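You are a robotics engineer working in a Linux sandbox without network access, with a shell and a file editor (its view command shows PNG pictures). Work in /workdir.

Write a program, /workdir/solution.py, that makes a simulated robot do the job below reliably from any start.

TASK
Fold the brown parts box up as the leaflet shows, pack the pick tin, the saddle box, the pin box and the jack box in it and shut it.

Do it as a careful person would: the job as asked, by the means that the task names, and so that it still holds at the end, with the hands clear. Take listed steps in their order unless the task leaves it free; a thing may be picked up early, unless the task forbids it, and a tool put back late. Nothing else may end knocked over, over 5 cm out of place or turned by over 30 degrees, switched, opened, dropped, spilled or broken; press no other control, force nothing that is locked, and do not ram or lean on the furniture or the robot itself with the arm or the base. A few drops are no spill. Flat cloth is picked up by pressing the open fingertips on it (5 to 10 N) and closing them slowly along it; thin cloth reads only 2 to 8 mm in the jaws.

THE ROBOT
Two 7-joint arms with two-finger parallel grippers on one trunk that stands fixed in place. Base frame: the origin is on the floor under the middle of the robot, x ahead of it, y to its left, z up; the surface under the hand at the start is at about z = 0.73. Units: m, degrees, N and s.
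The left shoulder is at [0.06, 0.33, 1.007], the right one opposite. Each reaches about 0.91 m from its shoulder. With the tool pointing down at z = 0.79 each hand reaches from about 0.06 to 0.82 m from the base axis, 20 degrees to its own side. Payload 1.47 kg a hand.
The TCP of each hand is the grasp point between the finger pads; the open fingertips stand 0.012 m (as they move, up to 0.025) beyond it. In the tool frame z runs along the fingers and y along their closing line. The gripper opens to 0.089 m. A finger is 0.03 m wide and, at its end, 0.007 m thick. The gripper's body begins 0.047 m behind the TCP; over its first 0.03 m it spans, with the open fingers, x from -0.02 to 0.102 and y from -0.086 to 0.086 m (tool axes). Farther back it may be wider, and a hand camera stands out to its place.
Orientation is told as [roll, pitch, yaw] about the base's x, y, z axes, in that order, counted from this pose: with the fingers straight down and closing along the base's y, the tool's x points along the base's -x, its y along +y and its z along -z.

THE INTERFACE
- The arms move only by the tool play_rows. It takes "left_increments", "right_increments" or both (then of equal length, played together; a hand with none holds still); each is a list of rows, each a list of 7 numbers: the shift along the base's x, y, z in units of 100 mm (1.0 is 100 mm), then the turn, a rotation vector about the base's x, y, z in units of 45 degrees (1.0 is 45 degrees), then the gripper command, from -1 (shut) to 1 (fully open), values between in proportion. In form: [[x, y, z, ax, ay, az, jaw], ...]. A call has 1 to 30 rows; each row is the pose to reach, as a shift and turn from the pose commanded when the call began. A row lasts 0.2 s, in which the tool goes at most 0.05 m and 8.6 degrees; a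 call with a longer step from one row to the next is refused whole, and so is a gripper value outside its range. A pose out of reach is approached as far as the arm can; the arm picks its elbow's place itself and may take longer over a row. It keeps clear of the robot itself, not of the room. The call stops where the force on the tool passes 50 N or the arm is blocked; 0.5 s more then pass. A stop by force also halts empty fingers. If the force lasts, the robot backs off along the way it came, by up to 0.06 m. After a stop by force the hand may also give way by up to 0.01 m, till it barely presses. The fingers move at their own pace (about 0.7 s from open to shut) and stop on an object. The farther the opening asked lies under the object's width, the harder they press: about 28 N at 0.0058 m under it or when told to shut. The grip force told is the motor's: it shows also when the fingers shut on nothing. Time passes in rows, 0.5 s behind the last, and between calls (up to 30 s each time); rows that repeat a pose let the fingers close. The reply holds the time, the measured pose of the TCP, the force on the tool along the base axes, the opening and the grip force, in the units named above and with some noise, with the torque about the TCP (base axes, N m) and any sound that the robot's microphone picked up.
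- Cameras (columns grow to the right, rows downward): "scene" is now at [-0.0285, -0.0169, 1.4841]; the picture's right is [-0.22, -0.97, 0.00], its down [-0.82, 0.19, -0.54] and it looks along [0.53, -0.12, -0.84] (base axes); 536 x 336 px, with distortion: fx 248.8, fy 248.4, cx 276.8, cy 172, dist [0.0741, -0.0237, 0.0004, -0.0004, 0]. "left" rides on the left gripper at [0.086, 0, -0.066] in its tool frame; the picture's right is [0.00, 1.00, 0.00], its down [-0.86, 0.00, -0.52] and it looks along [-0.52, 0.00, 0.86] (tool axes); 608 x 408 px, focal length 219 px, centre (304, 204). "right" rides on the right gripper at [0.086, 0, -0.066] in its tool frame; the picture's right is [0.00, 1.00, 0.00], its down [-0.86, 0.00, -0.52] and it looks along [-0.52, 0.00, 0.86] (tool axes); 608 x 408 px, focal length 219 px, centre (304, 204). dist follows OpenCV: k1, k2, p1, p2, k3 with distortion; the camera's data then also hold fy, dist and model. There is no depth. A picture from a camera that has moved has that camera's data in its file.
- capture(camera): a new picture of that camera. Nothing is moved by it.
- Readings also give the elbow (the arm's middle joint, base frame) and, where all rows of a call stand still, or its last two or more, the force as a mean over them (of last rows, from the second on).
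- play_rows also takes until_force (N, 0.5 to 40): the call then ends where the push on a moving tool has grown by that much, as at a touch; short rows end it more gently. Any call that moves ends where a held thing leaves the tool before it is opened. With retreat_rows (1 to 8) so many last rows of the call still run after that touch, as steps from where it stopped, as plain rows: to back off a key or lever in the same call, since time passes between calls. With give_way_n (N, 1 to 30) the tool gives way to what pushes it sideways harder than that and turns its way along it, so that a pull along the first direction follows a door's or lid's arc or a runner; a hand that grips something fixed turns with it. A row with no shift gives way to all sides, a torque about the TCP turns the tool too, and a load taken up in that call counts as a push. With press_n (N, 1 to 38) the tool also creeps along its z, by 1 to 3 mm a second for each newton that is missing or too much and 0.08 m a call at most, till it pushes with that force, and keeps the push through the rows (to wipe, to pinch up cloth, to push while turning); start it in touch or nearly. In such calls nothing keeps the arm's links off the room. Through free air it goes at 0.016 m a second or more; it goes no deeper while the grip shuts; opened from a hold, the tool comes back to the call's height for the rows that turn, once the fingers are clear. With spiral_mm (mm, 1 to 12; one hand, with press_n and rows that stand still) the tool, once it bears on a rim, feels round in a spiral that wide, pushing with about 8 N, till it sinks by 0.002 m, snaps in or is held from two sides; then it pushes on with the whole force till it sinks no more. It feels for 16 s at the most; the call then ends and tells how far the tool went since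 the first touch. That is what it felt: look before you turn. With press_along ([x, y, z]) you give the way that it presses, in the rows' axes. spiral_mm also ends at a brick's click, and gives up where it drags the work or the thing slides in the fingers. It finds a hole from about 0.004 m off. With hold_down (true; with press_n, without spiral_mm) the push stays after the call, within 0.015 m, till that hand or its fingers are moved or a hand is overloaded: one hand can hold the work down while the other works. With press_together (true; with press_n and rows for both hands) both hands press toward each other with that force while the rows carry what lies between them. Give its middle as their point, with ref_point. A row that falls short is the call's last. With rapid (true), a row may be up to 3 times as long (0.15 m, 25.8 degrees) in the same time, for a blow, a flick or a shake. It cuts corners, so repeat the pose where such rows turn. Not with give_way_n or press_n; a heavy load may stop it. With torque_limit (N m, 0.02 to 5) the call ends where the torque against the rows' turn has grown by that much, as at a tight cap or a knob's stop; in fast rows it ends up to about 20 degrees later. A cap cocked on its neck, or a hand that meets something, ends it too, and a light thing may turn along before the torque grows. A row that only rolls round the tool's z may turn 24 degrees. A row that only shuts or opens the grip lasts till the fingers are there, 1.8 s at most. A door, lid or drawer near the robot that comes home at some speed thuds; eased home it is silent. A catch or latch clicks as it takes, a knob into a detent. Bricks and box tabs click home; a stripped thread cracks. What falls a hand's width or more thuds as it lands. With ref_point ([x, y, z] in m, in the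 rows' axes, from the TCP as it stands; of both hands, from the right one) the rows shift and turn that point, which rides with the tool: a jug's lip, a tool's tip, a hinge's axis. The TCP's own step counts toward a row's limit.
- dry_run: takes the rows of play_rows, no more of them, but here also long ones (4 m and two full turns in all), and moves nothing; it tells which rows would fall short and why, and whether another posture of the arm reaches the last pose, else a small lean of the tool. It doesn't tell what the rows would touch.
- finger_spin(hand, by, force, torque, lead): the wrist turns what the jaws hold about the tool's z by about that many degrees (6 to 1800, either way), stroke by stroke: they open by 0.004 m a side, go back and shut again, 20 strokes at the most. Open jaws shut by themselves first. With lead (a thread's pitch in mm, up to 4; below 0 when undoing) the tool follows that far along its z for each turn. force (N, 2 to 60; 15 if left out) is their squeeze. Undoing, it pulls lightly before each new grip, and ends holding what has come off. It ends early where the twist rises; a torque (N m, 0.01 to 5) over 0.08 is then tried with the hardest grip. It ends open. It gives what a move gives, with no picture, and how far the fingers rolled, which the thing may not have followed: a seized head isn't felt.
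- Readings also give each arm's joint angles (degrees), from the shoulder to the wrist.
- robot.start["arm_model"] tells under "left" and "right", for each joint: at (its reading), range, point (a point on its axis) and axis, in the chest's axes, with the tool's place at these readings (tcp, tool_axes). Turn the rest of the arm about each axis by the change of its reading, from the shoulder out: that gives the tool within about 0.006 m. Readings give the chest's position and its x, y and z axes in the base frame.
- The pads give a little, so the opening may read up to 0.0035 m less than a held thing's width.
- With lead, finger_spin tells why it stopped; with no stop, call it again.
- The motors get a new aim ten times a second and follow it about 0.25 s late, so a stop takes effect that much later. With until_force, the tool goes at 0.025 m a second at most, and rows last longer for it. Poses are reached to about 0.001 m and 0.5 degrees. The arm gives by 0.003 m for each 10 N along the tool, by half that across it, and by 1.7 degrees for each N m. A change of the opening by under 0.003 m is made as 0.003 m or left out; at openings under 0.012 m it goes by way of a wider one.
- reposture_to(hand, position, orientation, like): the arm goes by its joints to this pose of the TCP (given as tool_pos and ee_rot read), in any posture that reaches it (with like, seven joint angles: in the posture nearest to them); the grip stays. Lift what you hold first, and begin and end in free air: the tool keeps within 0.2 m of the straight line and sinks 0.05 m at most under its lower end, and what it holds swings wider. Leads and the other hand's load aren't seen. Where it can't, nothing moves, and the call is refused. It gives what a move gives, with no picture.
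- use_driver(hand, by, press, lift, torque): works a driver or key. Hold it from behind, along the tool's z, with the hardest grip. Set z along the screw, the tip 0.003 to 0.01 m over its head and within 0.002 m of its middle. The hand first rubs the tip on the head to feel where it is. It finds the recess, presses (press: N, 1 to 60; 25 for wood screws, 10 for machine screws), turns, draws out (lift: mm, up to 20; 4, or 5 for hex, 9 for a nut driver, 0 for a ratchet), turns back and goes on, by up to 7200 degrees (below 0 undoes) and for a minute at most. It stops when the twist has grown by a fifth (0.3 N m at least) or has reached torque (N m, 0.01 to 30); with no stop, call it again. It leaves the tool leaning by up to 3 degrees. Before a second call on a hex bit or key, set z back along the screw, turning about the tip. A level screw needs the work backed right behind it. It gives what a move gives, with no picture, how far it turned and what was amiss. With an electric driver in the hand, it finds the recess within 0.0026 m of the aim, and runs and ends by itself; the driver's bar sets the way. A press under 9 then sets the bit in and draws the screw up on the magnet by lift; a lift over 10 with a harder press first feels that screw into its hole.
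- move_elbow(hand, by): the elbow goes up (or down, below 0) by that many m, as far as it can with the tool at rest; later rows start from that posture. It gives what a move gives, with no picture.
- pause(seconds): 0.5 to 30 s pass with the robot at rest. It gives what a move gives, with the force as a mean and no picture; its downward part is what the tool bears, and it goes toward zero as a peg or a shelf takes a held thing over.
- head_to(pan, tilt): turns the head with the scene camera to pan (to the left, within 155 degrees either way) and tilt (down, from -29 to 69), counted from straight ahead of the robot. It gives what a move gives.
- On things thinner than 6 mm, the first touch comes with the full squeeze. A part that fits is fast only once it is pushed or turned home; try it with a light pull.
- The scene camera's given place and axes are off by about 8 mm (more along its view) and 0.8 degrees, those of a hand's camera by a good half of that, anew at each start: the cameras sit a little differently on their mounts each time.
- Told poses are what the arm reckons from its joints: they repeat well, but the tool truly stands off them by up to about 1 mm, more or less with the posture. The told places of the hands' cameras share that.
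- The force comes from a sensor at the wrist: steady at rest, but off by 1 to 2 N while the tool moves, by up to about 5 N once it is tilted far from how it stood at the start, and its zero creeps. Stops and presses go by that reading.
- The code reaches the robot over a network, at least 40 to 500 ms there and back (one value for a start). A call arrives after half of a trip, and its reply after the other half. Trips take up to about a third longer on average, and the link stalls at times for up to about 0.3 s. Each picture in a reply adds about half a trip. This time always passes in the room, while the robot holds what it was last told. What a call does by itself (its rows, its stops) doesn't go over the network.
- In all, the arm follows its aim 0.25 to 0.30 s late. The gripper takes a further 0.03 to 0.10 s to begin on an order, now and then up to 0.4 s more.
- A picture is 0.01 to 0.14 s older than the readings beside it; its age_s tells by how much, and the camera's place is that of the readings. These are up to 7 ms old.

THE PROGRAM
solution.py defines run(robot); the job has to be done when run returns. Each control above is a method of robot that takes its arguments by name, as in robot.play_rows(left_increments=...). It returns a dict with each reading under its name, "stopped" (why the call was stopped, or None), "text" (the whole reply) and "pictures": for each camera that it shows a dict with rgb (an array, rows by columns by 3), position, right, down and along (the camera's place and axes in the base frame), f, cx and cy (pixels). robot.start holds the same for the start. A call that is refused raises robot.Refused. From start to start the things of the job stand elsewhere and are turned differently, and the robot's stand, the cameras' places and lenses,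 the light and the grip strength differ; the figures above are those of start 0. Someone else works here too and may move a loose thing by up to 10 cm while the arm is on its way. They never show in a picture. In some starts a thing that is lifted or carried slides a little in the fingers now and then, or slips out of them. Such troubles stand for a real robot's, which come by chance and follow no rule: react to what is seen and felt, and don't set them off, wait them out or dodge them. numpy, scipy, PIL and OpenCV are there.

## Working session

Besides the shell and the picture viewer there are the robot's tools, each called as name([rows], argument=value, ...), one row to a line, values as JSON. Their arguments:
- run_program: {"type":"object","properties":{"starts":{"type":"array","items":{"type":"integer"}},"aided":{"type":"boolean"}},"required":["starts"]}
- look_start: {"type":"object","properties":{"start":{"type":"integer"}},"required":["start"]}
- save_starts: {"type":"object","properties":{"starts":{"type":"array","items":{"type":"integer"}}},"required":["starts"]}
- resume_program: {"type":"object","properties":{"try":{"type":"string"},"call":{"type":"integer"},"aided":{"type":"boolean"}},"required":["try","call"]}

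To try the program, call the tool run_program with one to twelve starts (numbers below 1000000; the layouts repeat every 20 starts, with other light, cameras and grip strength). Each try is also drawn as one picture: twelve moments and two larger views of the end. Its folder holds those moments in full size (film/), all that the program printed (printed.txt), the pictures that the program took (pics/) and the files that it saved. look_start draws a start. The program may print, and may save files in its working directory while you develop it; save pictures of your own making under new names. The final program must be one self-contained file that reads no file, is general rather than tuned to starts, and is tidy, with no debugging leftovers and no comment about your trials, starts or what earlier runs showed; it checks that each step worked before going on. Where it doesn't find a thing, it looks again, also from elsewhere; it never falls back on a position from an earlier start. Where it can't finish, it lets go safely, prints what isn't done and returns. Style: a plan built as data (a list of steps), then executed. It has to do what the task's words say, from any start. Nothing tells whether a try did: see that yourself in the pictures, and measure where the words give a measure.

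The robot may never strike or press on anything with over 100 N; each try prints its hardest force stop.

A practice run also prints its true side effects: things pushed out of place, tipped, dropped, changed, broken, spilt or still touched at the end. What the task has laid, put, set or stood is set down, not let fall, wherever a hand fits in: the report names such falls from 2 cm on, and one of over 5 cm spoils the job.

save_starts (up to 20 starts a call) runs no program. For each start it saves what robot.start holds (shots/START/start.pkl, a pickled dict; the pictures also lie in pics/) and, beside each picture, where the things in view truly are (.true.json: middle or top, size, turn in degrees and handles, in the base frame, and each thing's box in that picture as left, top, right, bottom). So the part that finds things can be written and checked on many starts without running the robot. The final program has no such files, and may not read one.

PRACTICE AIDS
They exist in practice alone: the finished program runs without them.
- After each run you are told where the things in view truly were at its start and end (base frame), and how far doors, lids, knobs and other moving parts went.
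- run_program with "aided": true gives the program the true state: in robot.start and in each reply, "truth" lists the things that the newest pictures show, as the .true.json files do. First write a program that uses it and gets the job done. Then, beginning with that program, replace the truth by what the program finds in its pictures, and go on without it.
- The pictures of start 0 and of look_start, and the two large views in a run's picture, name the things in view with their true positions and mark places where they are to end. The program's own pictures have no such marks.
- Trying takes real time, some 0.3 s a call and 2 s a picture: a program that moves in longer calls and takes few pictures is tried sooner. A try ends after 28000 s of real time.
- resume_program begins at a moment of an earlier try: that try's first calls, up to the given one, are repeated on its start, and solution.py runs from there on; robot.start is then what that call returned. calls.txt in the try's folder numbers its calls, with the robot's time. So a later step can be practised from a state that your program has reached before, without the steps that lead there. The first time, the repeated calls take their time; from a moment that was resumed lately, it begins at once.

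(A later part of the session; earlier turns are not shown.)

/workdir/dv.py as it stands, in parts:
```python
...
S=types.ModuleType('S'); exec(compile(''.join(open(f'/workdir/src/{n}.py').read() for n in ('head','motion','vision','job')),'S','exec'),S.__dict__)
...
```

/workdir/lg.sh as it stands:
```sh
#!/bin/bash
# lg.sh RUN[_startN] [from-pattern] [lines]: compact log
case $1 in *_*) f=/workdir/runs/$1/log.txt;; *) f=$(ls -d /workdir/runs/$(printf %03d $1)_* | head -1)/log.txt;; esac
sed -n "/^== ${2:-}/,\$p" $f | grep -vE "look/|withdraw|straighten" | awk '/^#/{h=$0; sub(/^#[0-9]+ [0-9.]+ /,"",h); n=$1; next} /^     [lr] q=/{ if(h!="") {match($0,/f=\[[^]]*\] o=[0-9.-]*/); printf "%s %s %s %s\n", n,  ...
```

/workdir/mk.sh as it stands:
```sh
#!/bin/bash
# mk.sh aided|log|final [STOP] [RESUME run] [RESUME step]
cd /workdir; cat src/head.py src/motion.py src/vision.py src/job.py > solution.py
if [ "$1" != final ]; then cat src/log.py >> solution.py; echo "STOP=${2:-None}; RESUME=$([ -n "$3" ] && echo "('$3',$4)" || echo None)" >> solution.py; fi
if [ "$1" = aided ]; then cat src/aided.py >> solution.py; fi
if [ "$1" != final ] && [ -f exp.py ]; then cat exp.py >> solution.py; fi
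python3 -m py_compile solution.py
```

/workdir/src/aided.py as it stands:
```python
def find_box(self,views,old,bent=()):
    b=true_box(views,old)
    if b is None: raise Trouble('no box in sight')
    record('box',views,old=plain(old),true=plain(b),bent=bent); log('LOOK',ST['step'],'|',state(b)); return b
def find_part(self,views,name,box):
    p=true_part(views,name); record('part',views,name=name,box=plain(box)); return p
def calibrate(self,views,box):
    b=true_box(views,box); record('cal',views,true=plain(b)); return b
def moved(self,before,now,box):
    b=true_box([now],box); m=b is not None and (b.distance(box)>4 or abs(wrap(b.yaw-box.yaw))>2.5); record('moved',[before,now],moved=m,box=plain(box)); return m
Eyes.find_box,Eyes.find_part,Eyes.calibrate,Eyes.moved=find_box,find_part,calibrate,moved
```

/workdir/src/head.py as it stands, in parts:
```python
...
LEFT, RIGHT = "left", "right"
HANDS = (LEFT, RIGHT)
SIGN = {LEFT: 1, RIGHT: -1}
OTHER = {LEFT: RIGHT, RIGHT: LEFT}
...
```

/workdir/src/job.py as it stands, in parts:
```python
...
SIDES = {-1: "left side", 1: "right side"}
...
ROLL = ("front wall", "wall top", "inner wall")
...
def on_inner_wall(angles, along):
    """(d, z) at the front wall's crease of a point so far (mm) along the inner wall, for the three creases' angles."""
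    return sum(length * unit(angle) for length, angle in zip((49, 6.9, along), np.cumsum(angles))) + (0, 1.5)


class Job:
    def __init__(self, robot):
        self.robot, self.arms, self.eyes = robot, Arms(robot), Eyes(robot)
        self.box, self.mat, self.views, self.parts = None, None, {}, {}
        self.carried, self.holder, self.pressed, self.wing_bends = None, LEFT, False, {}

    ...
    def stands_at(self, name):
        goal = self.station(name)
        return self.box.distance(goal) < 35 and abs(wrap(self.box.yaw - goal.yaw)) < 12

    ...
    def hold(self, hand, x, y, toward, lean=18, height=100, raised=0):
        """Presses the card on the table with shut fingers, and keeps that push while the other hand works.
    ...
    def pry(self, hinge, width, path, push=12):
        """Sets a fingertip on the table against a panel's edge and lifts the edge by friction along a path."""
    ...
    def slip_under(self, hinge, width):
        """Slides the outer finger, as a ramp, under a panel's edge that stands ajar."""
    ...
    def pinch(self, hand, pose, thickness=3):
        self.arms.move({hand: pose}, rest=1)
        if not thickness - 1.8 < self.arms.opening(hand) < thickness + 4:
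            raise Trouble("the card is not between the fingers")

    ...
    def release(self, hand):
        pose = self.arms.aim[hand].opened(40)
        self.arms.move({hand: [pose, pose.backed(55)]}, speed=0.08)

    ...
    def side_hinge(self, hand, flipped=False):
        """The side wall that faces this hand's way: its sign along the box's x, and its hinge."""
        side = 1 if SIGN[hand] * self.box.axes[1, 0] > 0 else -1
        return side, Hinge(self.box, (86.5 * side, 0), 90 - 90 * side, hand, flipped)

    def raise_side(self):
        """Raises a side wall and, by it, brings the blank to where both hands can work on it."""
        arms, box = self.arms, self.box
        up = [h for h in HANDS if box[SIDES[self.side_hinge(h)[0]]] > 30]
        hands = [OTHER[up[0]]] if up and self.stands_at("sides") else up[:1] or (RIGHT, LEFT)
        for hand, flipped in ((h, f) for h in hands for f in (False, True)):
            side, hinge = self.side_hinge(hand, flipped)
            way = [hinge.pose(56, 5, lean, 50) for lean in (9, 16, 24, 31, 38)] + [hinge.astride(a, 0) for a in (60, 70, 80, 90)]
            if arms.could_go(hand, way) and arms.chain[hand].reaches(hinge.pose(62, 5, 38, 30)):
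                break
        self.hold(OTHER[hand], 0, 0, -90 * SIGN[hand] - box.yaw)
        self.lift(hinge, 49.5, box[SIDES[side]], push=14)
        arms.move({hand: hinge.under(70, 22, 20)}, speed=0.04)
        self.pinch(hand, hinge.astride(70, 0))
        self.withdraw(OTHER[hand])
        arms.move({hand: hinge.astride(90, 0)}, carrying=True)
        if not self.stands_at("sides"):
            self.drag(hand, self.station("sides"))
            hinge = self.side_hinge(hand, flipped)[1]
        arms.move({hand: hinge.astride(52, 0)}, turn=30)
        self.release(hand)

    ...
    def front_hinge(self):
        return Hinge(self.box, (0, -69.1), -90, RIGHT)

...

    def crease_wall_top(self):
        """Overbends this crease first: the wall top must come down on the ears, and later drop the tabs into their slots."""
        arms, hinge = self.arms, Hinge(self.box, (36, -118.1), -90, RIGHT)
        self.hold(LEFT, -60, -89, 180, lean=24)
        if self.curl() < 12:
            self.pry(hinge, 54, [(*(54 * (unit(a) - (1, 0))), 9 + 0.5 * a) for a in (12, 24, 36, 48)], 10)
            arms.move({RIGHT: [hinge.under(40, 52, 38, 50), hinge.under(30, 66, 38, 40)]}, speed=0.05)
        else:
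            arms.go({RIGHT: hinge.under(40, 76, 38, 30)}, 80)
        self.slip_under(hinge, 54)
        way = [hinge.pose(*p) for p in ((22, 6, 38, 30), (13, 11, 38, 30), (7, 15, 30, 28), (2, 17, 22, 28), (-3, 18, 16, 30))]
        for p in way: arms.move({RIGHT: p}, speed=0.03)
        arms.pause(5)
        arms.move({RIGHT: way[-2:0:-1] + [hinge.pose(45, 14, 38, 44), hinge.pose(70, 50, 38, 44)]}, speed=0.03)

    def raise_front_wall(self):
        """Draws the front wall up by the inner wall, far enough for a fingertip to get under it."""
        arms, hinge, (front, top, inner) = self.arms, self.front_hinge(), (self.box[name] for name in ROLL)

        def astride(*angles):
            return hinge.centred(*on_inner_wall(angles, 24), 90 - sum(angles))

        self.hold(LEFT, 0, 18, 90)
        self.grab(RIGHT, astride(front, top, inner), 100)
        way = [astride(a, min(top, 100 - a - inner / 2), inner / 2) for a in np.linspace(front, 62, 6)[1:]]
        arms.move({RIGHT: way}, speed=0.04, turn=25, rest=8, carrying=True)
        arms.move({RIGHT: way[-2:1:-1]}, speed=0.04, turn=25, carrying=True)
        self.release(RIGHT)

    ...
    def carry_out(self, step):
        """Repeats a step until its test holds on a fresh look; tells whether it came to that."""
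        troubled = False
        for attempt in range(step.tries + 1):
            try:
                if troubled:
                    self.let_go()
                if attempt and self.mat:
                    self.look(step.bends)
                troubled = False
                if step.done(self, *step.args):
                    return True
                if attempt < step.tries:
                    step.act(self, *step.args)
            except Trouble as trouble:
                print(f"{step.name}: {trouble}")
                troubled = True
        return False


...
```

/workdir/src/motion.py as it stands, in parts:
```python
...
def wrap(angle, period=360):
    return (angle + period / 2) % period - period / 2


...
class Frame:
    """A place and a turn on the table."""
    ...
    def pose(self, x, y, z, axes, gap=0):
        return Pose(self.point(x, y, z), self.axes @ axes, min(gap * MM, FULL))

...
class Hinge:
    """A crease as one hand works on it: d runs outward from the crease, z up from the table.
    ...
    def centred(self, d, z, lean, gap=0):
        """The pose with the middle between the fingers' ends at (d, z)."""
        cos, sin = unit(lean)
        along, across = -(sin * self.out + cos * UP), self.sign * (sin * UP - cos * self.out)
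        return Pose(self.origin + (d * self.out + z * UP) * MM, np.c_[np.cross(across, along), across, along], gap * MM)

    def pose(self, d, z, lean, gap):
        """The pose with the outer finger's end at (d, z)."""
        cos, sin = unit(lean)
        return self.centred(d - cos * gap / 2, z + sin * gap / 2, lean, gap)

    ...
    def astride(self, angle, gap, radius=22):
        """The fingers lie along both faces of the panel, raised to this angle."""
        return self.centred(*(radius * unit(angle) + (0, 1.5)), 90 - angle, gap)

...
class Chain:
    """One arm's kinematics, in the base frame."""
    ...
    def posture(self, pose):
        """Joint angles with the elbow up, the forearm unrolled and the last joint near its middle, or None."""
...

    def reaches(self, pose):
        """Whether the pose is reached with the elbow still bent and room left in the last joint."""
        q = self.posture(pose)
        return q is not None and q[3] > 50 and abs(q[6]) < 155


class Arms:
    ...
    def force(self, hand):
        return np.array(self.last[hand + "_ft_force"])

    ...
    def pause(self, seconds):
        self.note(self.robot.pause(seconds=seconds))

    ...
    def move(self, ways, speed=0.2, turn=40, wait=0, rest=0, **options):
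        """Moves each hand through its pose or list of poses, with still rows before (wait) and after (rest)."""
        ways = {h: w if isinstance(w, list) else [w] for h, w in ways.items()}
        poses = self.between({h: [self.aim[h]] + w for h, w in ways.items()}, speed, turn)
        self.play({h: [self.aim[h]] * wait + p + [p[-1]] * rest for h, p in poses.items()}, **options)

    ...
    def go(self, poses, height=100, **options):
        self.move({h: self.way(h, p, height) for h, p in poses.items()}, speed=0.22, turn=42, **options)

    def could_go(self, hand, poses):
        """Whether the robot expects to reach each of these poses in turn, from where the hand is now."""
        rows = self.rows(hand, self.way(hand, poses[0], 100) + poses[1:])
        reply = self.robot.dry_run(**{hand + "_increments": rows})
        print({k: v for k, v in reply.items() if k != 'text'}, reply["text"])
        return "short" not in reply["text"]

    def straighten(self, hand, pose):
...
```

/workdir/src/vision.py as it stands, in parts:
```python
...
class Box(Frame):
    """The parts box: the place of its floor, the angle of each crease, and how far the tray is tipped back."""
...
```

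```bash
cd /workdir; for s in 2 4 9; do echo "--- $s"; ./lg.sh 074_start$s "lift the inner" 150 | grep -vE "hold|let_go" | sed -n '1,/== raise the front/p' | head -48 | cut -c1-110; done
```

```text
--- 2
== lift the inner wall's end (after call 223)
#229 pry_inner_wall/pry/go    r f=[-0.5, 0.1, 0.1] o=49.9
#230 pry_inner_wall/pry    r f=[-2.4, -2.3, 7.1] o=50.8
#231 pry_inner_wall/pry    r f=[-2.0, -2.7, 5.4] o=50.8
#232 pry_inner_wall/pry ['press_n', 'press_along']   r f=[-0.4, -0.4, 0.9] o=49.9
     T WT=8 IW=-2 [447, 20, 731, -1.0, 0]
#233 pry_inner_wall    r f=[-0.5, -0.5, 0.5] o=49.9
LOOK lift the inner wall's end | (443,22,-1) WT=8
#245 pry_inner_wall/pry/go    r f=[-0.3, 0.1, -0.1] o=49.9
#246 pry_inner_wall/pry    r f=[-1.6, -0.9, 5.2] o=50.5
#247 pry_inner_wall/pry    r f=[-0.9, -2.0, 3.3] o=50.5
#248 pry_inner_wall/pry ['press_n', 'press_along']   r f=[-0.4, -3.9, 0.4] o=50.8
     T FW=23 WT=28 IW=11 [445, 21, 731, -1.0, 0]
#249 pry_inner_wall    r f=[-0.3, -0.4, 0.8] o=49.9
     T FW=6 WT=11 IW=1 [445, 21, 731, -1.0, 0]
LOOK lift the inner wall's end | (441,23,-1) FW=6 WT=11
== bend the wall top (after call 255)
#261 bend_wall_top/go    r f=[-0.2, -0.3, 0.9] o=30.1
#262 bend_wall_top    r f=[-1.1, -2.1, 0.0] o=23.6
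     T FW=23 WT=21 IW=7 [443, 22, 731, -1.0, 0]
#263 bend_wall_top/pinch    r f=[2.2, 3.3, 1.0] o=3.1
#264 bend_wall_top    r f=[-1.2, -3.3, 2.2] o=3.1
     T FW=16 WT=34 IW=40 [443, 22, 731, -1.0, 0]
#265 bend_wall_top    r f=[2.4, -0.5, 0.8] o=2.8
     T FW=12 WT=22 IW=26 [443, 22, 731, -1.0, 0]
#266 bend_wall_top/release    r f=[-0.2, -0.4, 0.1] o=40.0
     T FW=10 WT=16 IW=19 [443, 22, 731, -1.0, 0]
LOOK bend the wall top | (439,25,-1) FW=10 WT=16 IW=19
== crease the wall top (after call 273)
#279 crease_wall_top/go    r f=[-0.4, -0.8, 0.8] o=0.0
#280 crease_wall_top    r f=[-4.0, -18.0, 14.2] o=0.0
     T LS=82 RS=81 RFE=78 FW=44 WT=22 [441, 25, 731, -1.0, 0]
#281 crease_wall_top/pause ['seconds']   l f=[-1.4, 2.6, 28.5] o=0.0
#282 crease_wall_top    r f=[-0.2, -0.2, 0.3] o=0.0
     T RFE=75 FW=22 WT=16 [441, 25, 731, -1.0, 0]
LOOK crease the wall top | (438,26,-1) FW=22
#295 crease_wall_top/go    r f=[-0.6, -0.3, 0.3] o=0.0
#296 crease_wall_top    r f=[-4.5, -16.4, 13.0] o=0.0
     T FW=44 WT=21 [441, 27, 731, 0.0, 0]
#297 crease_wall_top/pause ['seconds']   l f=[-0.4, 2.2, 28.0] o=0.0
#298 crease_wall_top    r f=[-0.3, -0.7, 0.1] o=0.0
     T FW=23 WT=16 [441, 28, 731, 0.0, 0]
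LOOK crease the wall top | (437,29,-0) 
--- 4
== lift the inner wall's end (after call 220)
#226 pry_inner_wall/pry/go    r f=[-0.3, -0.8, -0.2] o=49.9
#227 pry_inner_wall/pry    r f=[-2.5, -2.1, 5.7] o=50.4
#228 pry_inner_wall/pry    r f=[-0.6, -2.2, 2.1] o=50.4
#229 pry_inner_wall/pry ['press_n', 'press_along']   r f=[-0.3, -0.5, -0.7] o=49.9
     T WT=5 IW=-2 [479, 20, 731, 0.0, 0]
#230 pry_inner_wall    r f=[-0.1, -0.4, -0.6] o=49.9
LOOK lift the inner wall's end | (476,22,-0) WT=5
#242 pry_inner_wall/pry/go    r f=[-0.4, -0.9, 0.1] o=50.4
#243 pry_inner_wall/pry    r f=[-2.5, -2.1, 5.9] o=50.7
#244 pry_inner_wall/pry    r f=[-1.1, -3.2, 4.0] o=50.7
#245 pry_inner_wall/pry ['press_n', 'press_along']   r f=[0.5, -3.1, -0.8] o=50.7
     T FW=25 WT=21 IW=11 [477, 22, 731, 0.0, 0]
#246 pry_inner_wall    r f=[0.0, -0.4, -0.6] o=50.4
     T FW=7 WT=7 IW=1 [477, 22, 731, 0.0, 0]
LOOK lift the inner wall's end | (473,24,-1) FW=7
== bend the wall top (after call 253)
#259 bend_wall_top/go    r f=[-0.1, -0.4, -0.7] o=29.9
#260 bend_wall_top    r f=[1.0, -1.5, -1.9] o=23.7
     T FW=27 WT=16 IW=6 [475, 22, 731, -1.0, 0]
#261 bend_wall_top/pinch    r f=[2.1, 4.4, -0.7] o=3.1
     T FW=24 WT=17 IW=10 [475, 22, 731, -1.0, 0]
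#262 bend_wall_top    r f=[-3.3, -3.6, 2.1] o=3.1
     T FW=17 WT=24 IW=49 [475, 22, 731, -1.0, 0]
#263 bend_wall_top    r f=[0.4, -1.8, -0.2] o=2.9
     T FW=13 WT=15 IW=31 [475, 22, 731, -1.0, 0]
#264 bend_wall_top/release    r f=[-0.1, -0.5, -0.6] o=40.0
     T FW=10 WT=10 IW=24 [475, 22, 731, -1.0, 0]
LOOK bend the wall top | (471,25,-1) FW=10 WT=10 IW=23
== crease the wall top (after call 269)
#275 crease_wall_top/go    r f=[0.1, -0.4, 0.1] o=0.0
#276 crease_wall_top    r f=[-3.7, -14.2, 10.3] o=0.0
     T LS=82 RS=80 LFE=79 RFE=78 FW=46 WT=15 [472, 26, 731, -1.0, 0]
#277 crease_wall_top/pause ['seconds']   l f=[-2.1, 2.3, 28.1] o=0.0
#278 crease_wall_top    r f=[-0.2, -0.5, -0.2] o=0.0
     T RFE=75 FW=23 WT=11 [473, 26, 731, -1.0, 0]
LOOK crease the wall top | (469,27,-1) RS=80 FW=22
#289 crease_wall_top/go    r f=[-0.2, -0.4, 0.0] o=0.0
#290 crease_wall_top    r f=[-4.2, -16.6, 12.6] o=0.0
     T FW=45 WT=13 [471, 28, 731, 0.0, 0]
#291 crease_wall_top/pause ['seconds']   l f=[-1.6, 3.3, 27.9] o=0.0
#292 crease_wall_top    r f=[-0.4, -0.6, -0.1] o=0.0
     T FW=23 WT=11 [472, 28, 731, 0.0, 0]
LOOK crease the wall top | (467,30,-1) 
--- 9
== lift the inner wall's end (after call 221)
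#227 pry_inner_wall/pry/go    r f=[-0.2, -0.1, 0.2] o=50.3
#228 pry_inner_wall/pry    r f=[-3.2, -1.3, 6.6] o=50.8
#229 pry_inner_wall/pry    r f=[0.1, -1.0, 2.0] o=50.8
#230 pry_inner_wall/pry ['press_n', 'press_along']   r f=[-0.4, -4.9, 2.0] o=51.2
     T FW=10 WT=33 IW=15 [449, 20, 731, 0.0, 0]
#231 pry_inner_wall    r f=[0.0, 0.5, -0.1] o=50.3
     T FW=-0 WT=11 IW=-1 [449, 20, 731, 0.0, 0]
LOOK lift the inner wall's end | (445,23,-0) WT=11
== bend the wall top (after call 238)
#244 bend_wall_top/go    r f=[-0.6, 0.0, 0.1] o=29.9
#245 bend_wall_top    r f=[0.4, -3.3, -0.2] o=25.7
     T FW=20 WT=26 IW=7 [447, 22, 731, 0.0, 0]
#246 bend_wall_top/pinch    r f=[3.4, 3.3, -0.2] o=3.2
     T FW=23 WT=22 [447, 22, 731, 0.0, 0]
#247 bend_wall_top    r f=[0.6, -2.7, 3.2] o=3.2
     T FW=13 WT=48 IW=29 [446, 22, 731, 0.0, 0]
#248 bend_wall_top    r f=[0.4, -2.1, 1.2] o=3.2
     T FW=10 WT=32 IW=17 [446, 22, 731, 0.0, 0]
#249 bend_wall_top/release    r f=[0.0, 0.1, -0.5] o=39.9
     T WT=23 IW=13 [447, 22, 731, 0.0, 0]
LOOK bend the wall top | (443,24,-0) FW=9 WT=23 IW=13
== crease the wall top (after call 256)
#262 crease_wall_top/go    r f=[-0.4, -0.3, 0.4] o=0.0
#263 crease_wall_top    r f=[-1.8, -14.2, 5.6] o=0.0
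     T FW=23 WT=88 IW=16 [445, 25, 731, 0.0, 0]
#264 crease_wall_top/pause ['seconds']   l f=[0.5, 3.0, 28.8] o=0.0
     T WT=92 [445, 26, 731, 0.0, 0]
#265 crease_wall_top    r f=[0.0, 0.2, 0.1] o=0.0
     T FW=10 WT=51 IW=13 [445, 26, 731, 0.0, 0]
LOOK crease the wall top | (442,27,-0) WT=51
== raise the front wall (after call 271)
```

```bash
cd /workdir; cat > t.py <<'EOF'
from dv import *
for n in range(20):
    st=pickle.load(open(f'shots/{n}/start.pkl','rb'))
    T=json.load(open(glob.glob(f'shots/{n}/pics/*scene.true.json')[0])); T=T['things'] if isinstance(T,dict) else T
    b=[t for t in T if t['name']=='brown parts box'][0]
    box=S.Box(*b['centre'][:2],b['yaw'],{})
    ch={h:S.Chain(st['arm_model'][h],np.array(st['chest position']),np.array(st['chest axes'])) for h in S.HANDS}
    goal=S.Frame(0.45,0.02,90 if S.wrap(box.yaw)>=0 else -90)
    out=[]
    for h in (S.RIGHT,S.LEFT):
        for f in (False,True):
            side=1 if S.SIGN[h]*box.axes[1,0]>0 else -1
            H=S.Hinge(box,(86.5*side,0),90-90*side,h,f); G=S.Hinge(goal,(86.5*side,0),90-90*side,h,f)
            qs=[ch[h].posture(p) for p in (H.pose(56,0,9,50),H.pose(58,5,38,30),H.astride(90,0),G.astride(90,0))]
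            out.append(f"{h[0]}{'f' if f else ' '} "+' '.join('   --------' if q is None else f"{q[3]:3.0f}/{q[5]:3.0f}/{q[6]:4.0f}" for q in qs))
    print(n,np.round(box.origin[:2],2).tolist(),box.yaw); print('   '+' | '.join(out[:2])); print('   '+' | '.join(out[2:]))
EOF
python3 t.py
```

```text
0 [0.42, 0.0] -104.0
   r  149/ 15/  26 153/ 30/ -56 139/ 30/  50 128/ 33/  34 | rf 149/ 15/-154 153/ 30/ 124 139/ 30/-130 128/ 33/-146
   l  135/ 26/  -4 131/ 46/ -49 131/ 32/  18 133/ 32/  30 | lf 135/ 25/-169 131/ 46/ 131 131/ 32/-161 133/ 32/-150
1 [0.48, 0.04] -60.0
   r  109/ 39/ -13  98/ 60/ -42 110/ 40/   2 128/ 33/  34 | rf 109/ 40/ 166  98/ 60/ 138 110/ 41/-169 128/ 33/-146
   l  148/ 14/  41 153/ 25/ -59 136/ 31/  60 133/ 32/  30 | lf 148/ 14/-139 157/-37/ -91 136/ 31/-120 133/ 32/-150
2 [0.51, 0.14] 163.0
   r     --------    --------  57/ 63/ -33 128/ 33/  34 | rf    --------    --------  57/ 63/ 147 128/ 33/-146
   l  158/  8/ 103 159/ 18/ -99 143/ 28/  97 133/ 32/  30 | lf 158/  8/ -76 159/ 18/  81 143/ 28/ -83 133/ 32/-150
3 [0.39, 0.22] -88.0
   r  119/ 26/  39 128/ 24/ -40 105/ 42/  52 128/ 33/  34 | rf 119/ 26/-139 128/ 24/ 140 105/ 42/-127 128/ 33/-146
   l  158/ 23/ -24 146/ 51/ -62 159/ 25/   7 133/ 32/  30 | lf 158/ 23/ 156 146/ 51/ 118    -------- 133/ 32/-150
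4 [0.53, 0.23] -46.0
   r     --------    --------    -------- 128/ 33/  34 | rf    --------    --------    -------- 128/ 33/-146
   l  152/ 15/  24 155/ 31/ -57 142/ 29/  49 133/ 32/  30 | lf 152/ 15/-156 155/ 31/ 123 142/ 29/-131 133/ 32/-150
5 [0.53, 0.09] 129.0
   r   80/ 53/ -17  59/ 76/ -34  84/ 51/  -5 128/ 33/  34 | rf  80/ 53/ 163  59/ 77/ 146  84/ 52/ 169 128/ 33/-146
   l  145/ 15/  44 150/ 24/ -58 132/ 32/  61 133/ 32/  30 | lf 145/ 15/-135 155/-37/ -90 132/ 32/-118 133/ 32/-150
6 [0.49, 0.1] -36.0
   r   79/ 55/ -28  34/ 92/ -37  88/ 50/ -17 128/ 33/  34 | rf  79/ 55/ 152  34/ 92/ 143  88/ 50/ 162 128/ 33/-146
   l  157/  8/  73 175/-52/  82 143/ 28/  81 133/ 32/  30 | lf 157/  8/-107 175/-52/ -98 143/ 28/ -99 133/ 32/-150
7 [0.57, 0.12] -111.0
   r  111/ 29/  48 132/ -8/  43  94/ 47/  58 128/ 33/  34 | rf 111/ 29/-130 131/ -7/-121  94/ 47/-121 128/ 33/-146
   l  104/ 43/ -22  86/ 68/ -43 108/ 41/  -8 133/ 32/  30 | lf 104/ 43/ 157  86/ 69/ 136 108/ 41/ 169 133/ 32/-150
8 [0.36, 0.14] -45.0
   r  108/ 39/ -12  98/ 59/ -41 109/ 41/   3 128/ 33/  34 | rf 108/ 40/ 167  98/ 59/ 139 109/ 41/-169 128/ 33/-146
   l     --------    -------- 169/ 24/  72 133/ 32/  30 | lf    --------    -------- 169/ 24/-108 133/ 32/-150
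9 [0.46, 0.21] 53.0
   r  119/ 23/  90 143/-30/  87 100/ 44/  90 128/ 33/  34 | rf 119/ 23/ -89 143/-30/ -87 100/ 44/ -89 128/ 33/-146
   l  122/ 39/ -45  94/ 75/ -59 132/ 32/ -30 133/ 32/  30 | lf 122/ 39/ 135  94/ 75/ 120 132/ 32/ 149 133/ 32/-150
10 [0.53, 0.1] -30.0
   r   55/ 67/ -32    --------  72/ 57/ -24 128/ 33/  34 | rf  55/ 67/ 147    --------  72/ 57/ 155 128/ 33/-146
   l  151/ 10/  81 170/-49/  87 136/ 30/  85 133/ 32/  30 | lf 151/ 10/ -98 170/-49/ -93 136/ 30/ -95 133/ 32/-150
11 [0.45, 0.2] -98.0
   r  115/ 27/  46 136/ -8/  41 100/ 45/  57 128/ 33/  34 | rf 115/ 27/-132 134/ -8/-120 100/ 45/-122 128/ 33/-146
   l  140/ 29/ -25 126/ 56/ -56 142/ 29/  -2 133/ 32/  30 | lf 140/ 29/ 155 126/ 56/ 124    -------- 133/ 32/-150
12 [0.42, 0.22] -58.0
   r   94/ 43/   4  94/ 51/ -30  88/ 50/  17 128/ 33/  34 | rf  94/ 43/-169  94/ 52/ 150  88/ 50/-162 128/ 33/-146
   l  167/ 14/   5 166/ 38/ -61 160/ 25/  39 133/ 32/  30 | lf    -------- 166/ 38/ 119 160/ 25/-141 133/ 32/-150
13 [0.47, 0.1] -122.0
   r  135/ 17/  69 154/-36/  88 119/ 37/  76 128/ 33/  34 | rf 135/ 17/-110 154/-36/ -90 119/ 37/-103 128/ 33/-146
   l  120/ 38/ -30 101/ 67/ -52 125/ 34/ -13 133/ 32/  30 | lf 120/ 38/ 149 101/ 67/ 128 125/ 34/ 166 133/ 32/-150
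14 [0.52, 0.19] -54.0
   r   65/ 58/  -5  54/ 71/ -24  64/ 60/   5 128/ 33/  34 | rf    --------  54/ 72/ 155    -------- 128/ 33/-146
   l  149/ 16/  20 152/ 33/ -55 140/ 29/  45 133/ 32/  30 | lf 149/ 16/-159 152/ 33/ 125 140/ 29/-135 133/ 32/-150
15 [0.5, 0.26] 100.0
   r   83/ 44/  27  97/ 35/ -19  66/ 59/  37 128/ 33/  34 | rf  83/ 44/-152  97/ 35/ 161  66/ 59/-142 128/ 33/-146
   l  138/ 27/ -15 129/ 51/ -52 137/ 30/   8 133/ 32/  30 | lf 138/ 28/ 165 129/ 51/ 127    -------- 133/ 32/-150
16 [0.48, 0.16] 112.0
   r   98/ 41/   7  99/ 48/ -31  91/ 48/  20 128/ 33/  34 | rf  98/ 40/-169  99/ 48/ 149  91/ 48/-159 128/ 33/-146
   l  151/ 18/   7 150/ 38/ -56 144/ 28/  34 133/ 32/  30 | lf    -------- 150/ 38/ 124 144/ 28/-145 133/ 32/-150
17 [0.49, 0.29] -89.0
   r   85/ 41/  41 104/ 20/ -13  62/ 61/  50 128/ 33/  34 | rf  85/ 41/-138 103/ 24/ 163  62/ 61/-130 128/ 33/-146
   l  134/ 31/ -26 119/ 59/ -54 137/ 30/  -5 133/ 32/  30 | lf 134/ 31/ 154 119/ 59/ 126    -------- 133/ 32/-150
18 [0.4, 0.05] -44.0
   r  116/ 38/ -23  99/ 64/ -47 119/ 37/  -7 128/ 33/  34 | rf 116/ 38/ 156  99/ 65/ 132 119/ 37/ 169 128/ 33/-146
   l  168/  5/  78 169/ 20/ -82 154/ 26/  85 133/ 32/  30 | lf 168/  5/-102 169/ 20/  98 154/ 26/ -95 133/ 32/-150
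19 [0.45, 0.06] -105.0
   r  139/ 18/  36 144/ 26/ -52 127/ 34/  54 128/ 33/  34 | rf 139/ 18/-143 150/-12/-112 127/ 34/-125 128/ 33/-146
   l  132/ 29/ -12 125/ 51/ -50 131/ 32/  10 133/ 32/  30 | lf 132/ 29/ 168 125/ 51/ 130 131/ 32/-169 133/ 32/-150
```

```bash
cd /workdir
python3 - <<'EOF'
import re
p='src/motion.py'; s=open(p).read()
s=s.replace('''        reply = self.robot.dry_run(**{hand + "_increments": rows})
        print({k: v for k, v in reply.items() if k != 'text'}, reply["text"])
        return "short" not in reply["text"]
''','''        return "fall short" not in self.robot.dry_run(**{hand + "_increments": rows})["text"]
''')
s=s.replace('''    def reaches(self, pose):
''','''    def ease(self, pose):
        """How far (degrees) the posture for a pose is from a stretched or folded elbow and from a straight wrist."""
        q = self.posture(pose)
        return -90 if q is None else min(q[3] - 30, 176 - q[3], q[5] + 10)

    def reaches(self, pose):
''')
open(p,'w').write(s)
p='src/job.py'; s=open(p).read()
a=s.index('    def raise_side(self):'); b=s.index('        self.hold(OTHER[hand], 0, 0, -90 * SIGN[hand] - box.yaw)')
s=s[:a]+'''    def choose_side(self, hands):
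        """The hand, and which way round, that has the easiest reach to its side wall; another one after failures."""
        choices = []
        for hand in hands:
            chain, hinge = self.arms.chain[hand], self.side_hinge(hand)[1]
            q = chain.posture(hinge.pose(56, 0, 9, 50))
            for flipped in (False, True):
                hinge = self.side_hinge(hand, flipped)[1]
                way = [hinge.pose(58, 5, lean, 50) for lean in (9, 16, 24, 31, 38)] + [hinge.astride(a, 0) for a in (60, 70, 80, 90)]
                twisted = q is None or flipped != (abs(q[6]) > 90)
                ease = min(chain.ease(way[k]) for k in (0, 4, -1))
                choices.append((not self.arms.could_go(hand, way), twisted, -ease, hand, flipped))
        choices = [c for c in sorted(choices) if c[0] == min(choices)[0]]
        return choices[self.attempt // 3 % len(choices)][3:]

    def raise_side(self):
        """Raises a side wall and, by it, brings the blank to where both hands can work on it."""
        arms, box = self.arms, self.box
        up = [h for h in HANDS if box[SIDES[self.side_hinge(h)[0]]] > 30]
        hand, flipped = self.choose_side([OTHER[up[0]]] if up and self.stands_at("sides") else up[:1] or HANDS)
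        side, hinge = self.side_hinge(hand, flipped)
'''+s[b:]
s=s.replace("self.carried, self.holder, self.pressed, self.wing_bends = None, LEFT, False, {}","self.carried, self.holder, self.pressed, self.wing_bends, self.attempt = None, LEFT, False, {}, 0")
s=s.replace('''                if attempt < step.tries:
                    step.act''','''                if attempt < step.tries:
                    self.attempt = attempt
                    step.act''')
a=s.index('    def crease_wall_top(self):'); b=s.index('    def raise_front_wall(self):')
s=s[:a]+'''    def crease_wall_top(self):
        """Overbends this crease first: the wall top must come down on the ears, and later drop the tabs into their slots.

        The outer finger slides along the table to the crease; as the fingers shut, the inner one keeps the front wall flat.
        """
        arms, hinge = self.arms, self.front_hinge()
        self.hold(LEFT, 0, 18, 90)
        if on_inner_wall([self.box[name] for name in ROLL], 47)[1] < 15:
            for _ in range(3):
                self.pry(hinge, 103, ((-2, 12, 10), (-6, 26, 14), (-14, 39, 19), (-25, 50, 25), (-31, 54, 28)), 8)
                touching = arms.force(RIGHT) @ hinge.out
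                arms.move({RIGHT: [hinge.pose(92, 46, 34, 50), hinge.pose(112, 45, 34, 50)]}, speed=0.04)
                if touching - arms.force(RIGHT) @ hinge.out > 2:
                    break
        else:
            arms.go({RIGHT: hinge.pose(118, 30, 38, 30)}, 80)
        self.slip_under(hinge, 106)
        for p in [hinge.pose(d, 4.5, 38, gap) for d, gap in ((75, 40), (60, 40), (50, 34), (49, 20), (49, 12), (49, 7))]:
            arms.move({RIGHT: p}, speed=0.03)
        self.pinch(RIGHT, hinge.centred(50, 4.5, 36))
        way = [hinge.centred(*p) for p in ((49.5, 3.5, 15), (48.5, 3.5, -10))]
        for p in way: arms.move({RIGHT: p}, turn=20, carrying=True)
        arms.pause(4)
        arms.move({RIGHT: hinge.centred(50, 4.5, 30)}, turn=20, carrying=True)
        self.release(RIGHT)

'''+s[b:]
open(p,'w').write(s)
EOF
./mk.sh aided 15 074_start4 11; grep "^==" runs/074_start4/log.txt | tail -4; python3 - <<'EOF'
import pickle
print(pickle.load(open('/workdir/runs/074_start4/step11.pkl','rb'))['call'])
EOF
```

```text
== fold the front ears in (after call 202)
== lift the inner wall's end (after call 220)
== bend the wall top (after call 253)
== crease the wall top (after call 269)
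220
```

resume_program(try="074_start4", call=220, aided=true)

```text
start 4: the program ran to its end; ended at 630 s after 129 calls; force stops 2, the hardest at 50 N; side effects: none; picture: runs/076_start4/film.png
truly, at the start (base frame, m): brown parts box middle [0.526, 0.233, 0.732], turned -46.0 degrees; pick tin middle [0.672, -0.031, 0.738], turned 162.0 degrees; brown parts box inside top [0.527, 0.234, 0.733], turned -46.0 degrees; saddle box middle [0.774, 0.04, 0.738], turned -88.0 degrees; pin box middle [0.665, 0.05, 0.738], turned 87.0 degrees; jack box middle [0.754, -0.162, 0.739], turned 108.0 degrees; brown parts box left side middle [0.449, 0.313, 0.732], turned to -0.0 degrees (shut 90.0, open 0.0); brown parts box left front ear middle [0.38, 0.247, 0.732], turned to -0.0 degrees (shut 90.0, open 0.0); brown parts box left back ear middle [0.516, 0.378, 0.732], turned to -0.0 degrees (shut 90.0, open 0.0); brown parts box front wall middle [0.458, 0.168, 0.732], turned to -0.0 degrees (shut 90.0, open 0.0); brown parts box wall top middle [0.438, 0.149, 0.732], turned to 0.0 degrees (shut 90.0, open 0.0); brown parts box back wall middle [0.593, 0.298, 0.732], turned to -0.1 degrees (shut 90.0, open 0.0); brown parts box inner wall middle [0.419, 0.13, 0.732], turned to 0.0 degrees (shut 90.0, open 0.0); brown parts box right side middle [0.603, 0.153, 0.732], turned to -0.0 degrees (shut 90.0, open 0.0); brown parts box left lid wing middle [0.589, 0.434, 0.731], turned to 0.0 degrees (shut 90.0, open 0.0); brown parts box right front ear middle [0.535, 0.087, 0.732], turned to -0.0 degrees (shut 90.0, open 0.0)
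truly, at the end (base frame, m): brown parts box middle [0.466, 0.037, 0.732], turned 0.0 degrees; pick tin middle [0.414, -0.434, 0.738], turned 180.0 degrees; brown parts box inside top [0.466, 0.039, 0.733], turned 0.0 degrees; saddle box middle [0.414, -0.347, 0.738], turned 0.0 degrees; pin box middle [0.505, -0.345, 0.738], turned 90.0 degrees; jack box middle [0.594, -0.346, 0.739], turned 180.0 degrees; brown parts box wall top middle [0.466, -0.029, 0.781], turned to 80.8 degrees (shut 90.0, open 0.0); brown parts box lid flap middle [0.467, 0.303, 0.732], turned to -0.0 degrees (shut 90.0, open 0.0); brown parts box right lid wing middle [0.567, 0.222, 0.732], turned to 0.2 degrees (shut 90.0, open 0.0); brown parts box front wall middle [0.466, -0.032, 0.756], turned to 89.5 degrees (shut 90.0, open 0.0); brown parts box inner wall middle [0.466, -0.025, 0.757], turned to 98.3 degrees (shut 90.0, open 0.0); brown parts box lid middle [0.467, 0.22, 0.732], turned to 0.1 degrees (shut 90.0, open 0.0); brown parts box right side middle [0.552, 0.037, 0.756], turned to 90.1 degrees (shut 90.0, open 0.0); brown parts box right back ear middle [0.526, 0.11, 0.756], turned to 75.2 degrees (shut 90.0, open 0.0); brown parts box left lid wing middle [0.366, 0.223, 0.732], turned to 0.2 degrees (shut 90.0, open 0.0); brown parts box back wall middle [0.466, 0.131, 0.732], turned to -0.1 degrees (shut 90.0, open 0.0)
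truly, parts that move: brown parts box left side turns from 90 (shut) to 0 (open) degrees: -0 at the start, -0 to 149.2 on the way, 90.2 at the end; brown parts box left front ear turns from 90 (shut) to 0 (open) degrees: -0 at the start, -30.8 to 139.6 on the way, 89.6 at the end; brown parts box left back ear turns from 90 (shut) to 0 (open) degrees: -0 at the start, -31.4 to 138.9 on the way, 77.2 at the end; brown parts box front wall turns from 90 (shut) to 0 (open) degrees: -0 at the start, -0 to 90.5 on the way, 89.5 at the end; brown parts box wall top turns from 90 (shut) to 0 (open) degrees: 0 at the start, 0 to 90.4 on the way, 80.8 at the end; brown parts box back wall turns from 90 (shut) to 0 (open) degrees: -0.1 at the start, -0.3 to 0.2 on the way, -0.1 at the end; brown parts box inner wall turns from 90 (shut) to 0 (open) degrees: 0 at the start, -1.8 to 109.3 on the way, 98.3 at the end; brown parts box right side turns from 90 (shut) to 0 (open) degrees: -0 at the start, -0 to 148.3 on the way, 90.1 at the end
crease the wall top: the card is not between the fingers
crease the wall top: the card is not between the fingers
sim 630 calls 349
```

```bash
cd /workdir; ./lg.sh 076_start4 "crease the wall" 150 | grep -vE "/hold|let_go" | cut -c1-130
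```

```text
== crease the wall top (after call 224)
     T LS=84 LBE=77 [477, 21, 731, 0.0, 0]
#230 crease_wall_top/pry/go    r f=[-0.2, -0.7, -0.1] o=49.9
#231 crease_wall_top/pry    r f=[-2.0, -2.2, 6.2] o=50.4
#232 crease_wall_top/pry    r f=[-2.7, -2.8, 5.4] o=50.4
#233 crease_wall_top/pry ['press_n', 'press_along']   r f=[-0.1, -0.6, -0.3] o=49.9
     T WT=4 IW=-2 [479, 20, 731, 0.0, 0]
#234 crease_wall_top    r f=[-0.3, -0.7, -0.3] o=49.9
#235 crease_wall_top/pry/go    r f=[-0.4, -1.0, 0.0] o=49.9
#236 crease_wall_top/pry    r f=[-2.0, -2.2, 6.1] o=50.4
#237 crease_wall_top/pry    r f=[-1.5, -3.6, 5.2] o=50.7
#238 crease_wall_top/pry ['press_n', 'press_along']   r f=[0.2, -3.1, -0.9] o=50.4
     T FW=26 WT=20 IW=11 [479, 20, 731, 0.0, 0]
#239 crease_wall_top    r f=[0.1, -0.6, -0.8] o=49.9
     T FW=7 WT=7 IW=1 [479, 20, 731, 0.0, 0]
#240 crease_wall_top/slip_under    r f=[-0.2, -0.5, -0.7] o=29.9
#241 crease_wall_top/slip_under    r f=[-0.1, -0.6, -0.6] o=29.9
#242 crease_wall_top    r f=[0.2, -0.8, -1.1] o=41.1
     T FW=13 WT=10 IW=3 [479, 20, 731, 0.0, 0]
#243 crease_wall_top    r f=[0.5, -3.3, -0.4] o=41.6
     T FW=16 WT=12 [479, 20, 731, 0.0, 0]
#244 crease_wall_top    r f=[0.3, -3.1, -0.8] o=34.1
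     T FW=20 WT=14 IW=6 [479, 20, 731, 0.0, 0]
#245 crease_wall_top    r f=[-0.6, -1.3, -1.8] o=19.5
#246 crease_wall_top    r f=[0.4, 2.0, 0.7] o=14.0
     T FW=18 WT=17 [479, 20, 731, 0.0, 0]
#247 crease_wall_top    r f=[0.7, 5.3, 2.0] o=10.4
     T FW=16 WT=23 IW=10 [479, 20, 731, 0.0, 0]
#248 crease_wall_top/pinch    r f=[0.5, 9.5, 5.0] o=9.1
     T WT=33 IW=4 [479, 20, 731, 0.0, 0]
     T WT=16 IW=2 [479, 20, 731, 0.0, 0]
     T FW=9 WT=14 [474, 27, 732, 0.0, 0]
LOOK crease the wall top | (474,27,-0) FW=9 WT=14
#262 crease_wall_top/go    r f=[0.0, -0.7, -0.7] o=29.9
#263 crease_wall_top/slip_under    r f=[-0.4, -0.5, -0.5] o=29.9
     T FW=7 [476, 26, 731, 0.0, 0]
#264 crease_wall_top/slip_under    r f=[-0.3, -0.4, -0.6] o=29.9
#265 crease_wall_top    r f=[0.2, -1.2, -0.9] o=38.5
     T FW=10 WT=15 [476, 26, 731, 0.0, 0]
#266 crease_wall_top    r f=[0.1, -1.3, -1.1] o=38.5
     T FW=15 [476, 26, 731, 0.0, 0]
#267 crease_wall_top    r f=[0.0, -2.0, -0.7] o=34.8
     T FW=17 WT=20 IW=4 [476, 26, 731, 0.0, 0]
#268 crease_wall_top    r f=[0.1, -0.4, -1.4] o=20.0
#269 crease_wall_top    r f=[0.6, 2.3, 0.1] o=13.5
     T FW=15 WT=22 [476, 26, 731, 0.0, 0]
#270 crease_wall_top    r f=[0.3, 3.0, 1.6] o=8.3
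     T FW=11 WT=30 IW=8 [476, 26, 731, 0.0, 0]
#271 crease_wall_top/pinch    r f=[-0.1, 3.4, 2.8] o=8.1
     T FW=8 WT=32 [476, 26, 731, 0.0, 0]
     T FW=15 WT=17 IW=2 [476, 26, 731, 0.0, 0]
     T FW=9 WT=14 [471, 32, 731, 0.0, 0]
LOOK crease the wall top | (471,32,0) 
#285 crease_wall_top/go    r f=[-0.1, -0.4, -0.5] o=29.9
#286 crease_wall_top/slip_under    r f=[0.0, -0.2, -0.5] o=29.9
     T FW=6 [473, 31, 731, 0.0, 0]
#287 crease_wall_top/slip_under    r f=[0.0, -0.4, -0.4] o=29.9
#288 crease_wall_top    r f=[-0.1, -0.4, -0.6] o=41.1
     T FW=10 WT=15 [473, 31, 731, 0.0, 0]
#289 crease_wall_top    r f=[0.2, -1.1, -1.0] o=41.1
     T FW=14 [473, 31, 731, 0.0, 0]
#290 crease_wall_top    r f=[0.3, -1.5, -0.6] o=34.3
     T FW=17 WT=20 IW=4 [473, 31, 731, 0.0, 0]
#291 crease_wall_top    r f=[-0.5, -0.9, -1.1] o=20.3
#292 crease_wall_top    r f=[0.4, 2.1, 0.1] o=13.3
     T FW=16 WT=22 [473, 31, 731, 0.0, 0]
#293 crease_wall_top    r f=[0.1, 2.8, 1.6] o=8.3
     T FW=12 WT=30 IW=8 [473, 31, 731, 0.0, 0]
#294 crease_wall_top/pinch    r f=[0.4, 7.3, 4.4] o=6.5
     T WT=40 IW=3 [473, 31, 731, 0.0, 0]
#295 crease_wall_top    r f=[-1.3, -0.1, 3.4] o=3.1
     T FW=4 WT=67 [473, 31, 731, 0.0, 0]
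#296 crease_wall_top    r f=[-2.0, -2.5, 6.4] o=3.1
     T WT=90 IW=6 [473, 31, 731, 0.0, 0]
#297 <module>/crease_wall_top/pause ['seconds']   l f=[-1.3, -1.0, 25.7] o=0.0
#298 crease_wall_top    r f=[1.1, -1.8, 0.6] o=2.9
     T WT=56 IW=0 [473, 31, 731, 0.0, 0]
#299 crease_wall_top/release    r f=[-0.2, -0.2, -0.4] o=40.0
     T FW=6 WT=51 [473, 31, 731, 0.0, 0]
LOOK crease the wall top | (470,33,0) FW=6 WT=51
== raise the front wall (after call 304)
#310 raise_front_wall/grab/approach/go    r f=[-0.2, -0.1, -0.6] o=35.6
#312 raise_front_wall/grab    r f=[0.0, -0.3, -0.4] o=35.6
#313 raise_front_wall/grab/pinch    r f=[0.5, -2.2, 0.7] o=2.9
#314 raise_front_wall    r f=[-0.3, -3.6, 0.1] o=3.1
     T LS=80 RS=79 LFE=82 RFE=82 FW=60 WT=42 IW=-2 [471, 32, 731, 0.0, 0]
#315 raise_front_wall    r f=[0.7, -2.2, 0.6] o=3.1
     T LFE=78 RFE=75 FW=40 WT=52 [471, 32, 731, 0.0, 0]
#316 raise_front_wall/release    r f=[-0.2, -0.7, 0.2] o=40.0
     T FW=29 [471, 32, 731, 0.0, 0]
LOOK raise the front wall | (467,35,-0) LS=80 RS=79 FW=28
== roll the inner wall into its slots (after call 321)
#327 roll_inner_wall/go    r f=[-0.2, -0.2, -0.7] o=80.3
#328 roll_inner_wall    r f=[0.7, -0.8, -2.4] o=80.3
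     T FW=41 [469, 34, 731, 0.0, 0]
#329 roll_inner_wall    r f=[-0.9, -5.6, 6.8] o=9.1
     T LS=90 RS=90 LFE=90 RFE=90 FW=90 WT=71 IW=109 [469, 34, 731, 0.0, 0]
#330 roll_inner_wall    r f=[0.1, 1.4, 3.5] o=12.0
#331 roll_inner_wall    r f=[1.3, -5.9, 1.5] o=10.9
     T WT=78 IW=102 [469, 34, 731, 0.0, 0]
#332 roll_inner_wall    r f=[-0.8, -3.8, 1.9] o=9.1
#333 roll_inner_wall/release    r f=[-0.9, -4.4, 0.6] o=40.0
LOOK roll the inner wall into its slots | (465,37,-0) LS=90 RS=90 LFE=90 RFE=90 FW=90 WT=78 IW=101
== press the tabs home (after call 340)
#341 press_tabs_home/approach/go    r f=[-0.6, -0.7, 0.2] o=0.0
#343 press_tabs_home    r f=[-4.4, -2.5, 12.2] o=0.0
     HEARD ['heard: click, click'] play_rows
     T WT=81 IW=98 [466, 37, 731, 0.0, 0]
LOOK press the tabs home | (466,37,-0) WT=81 IW=98
```

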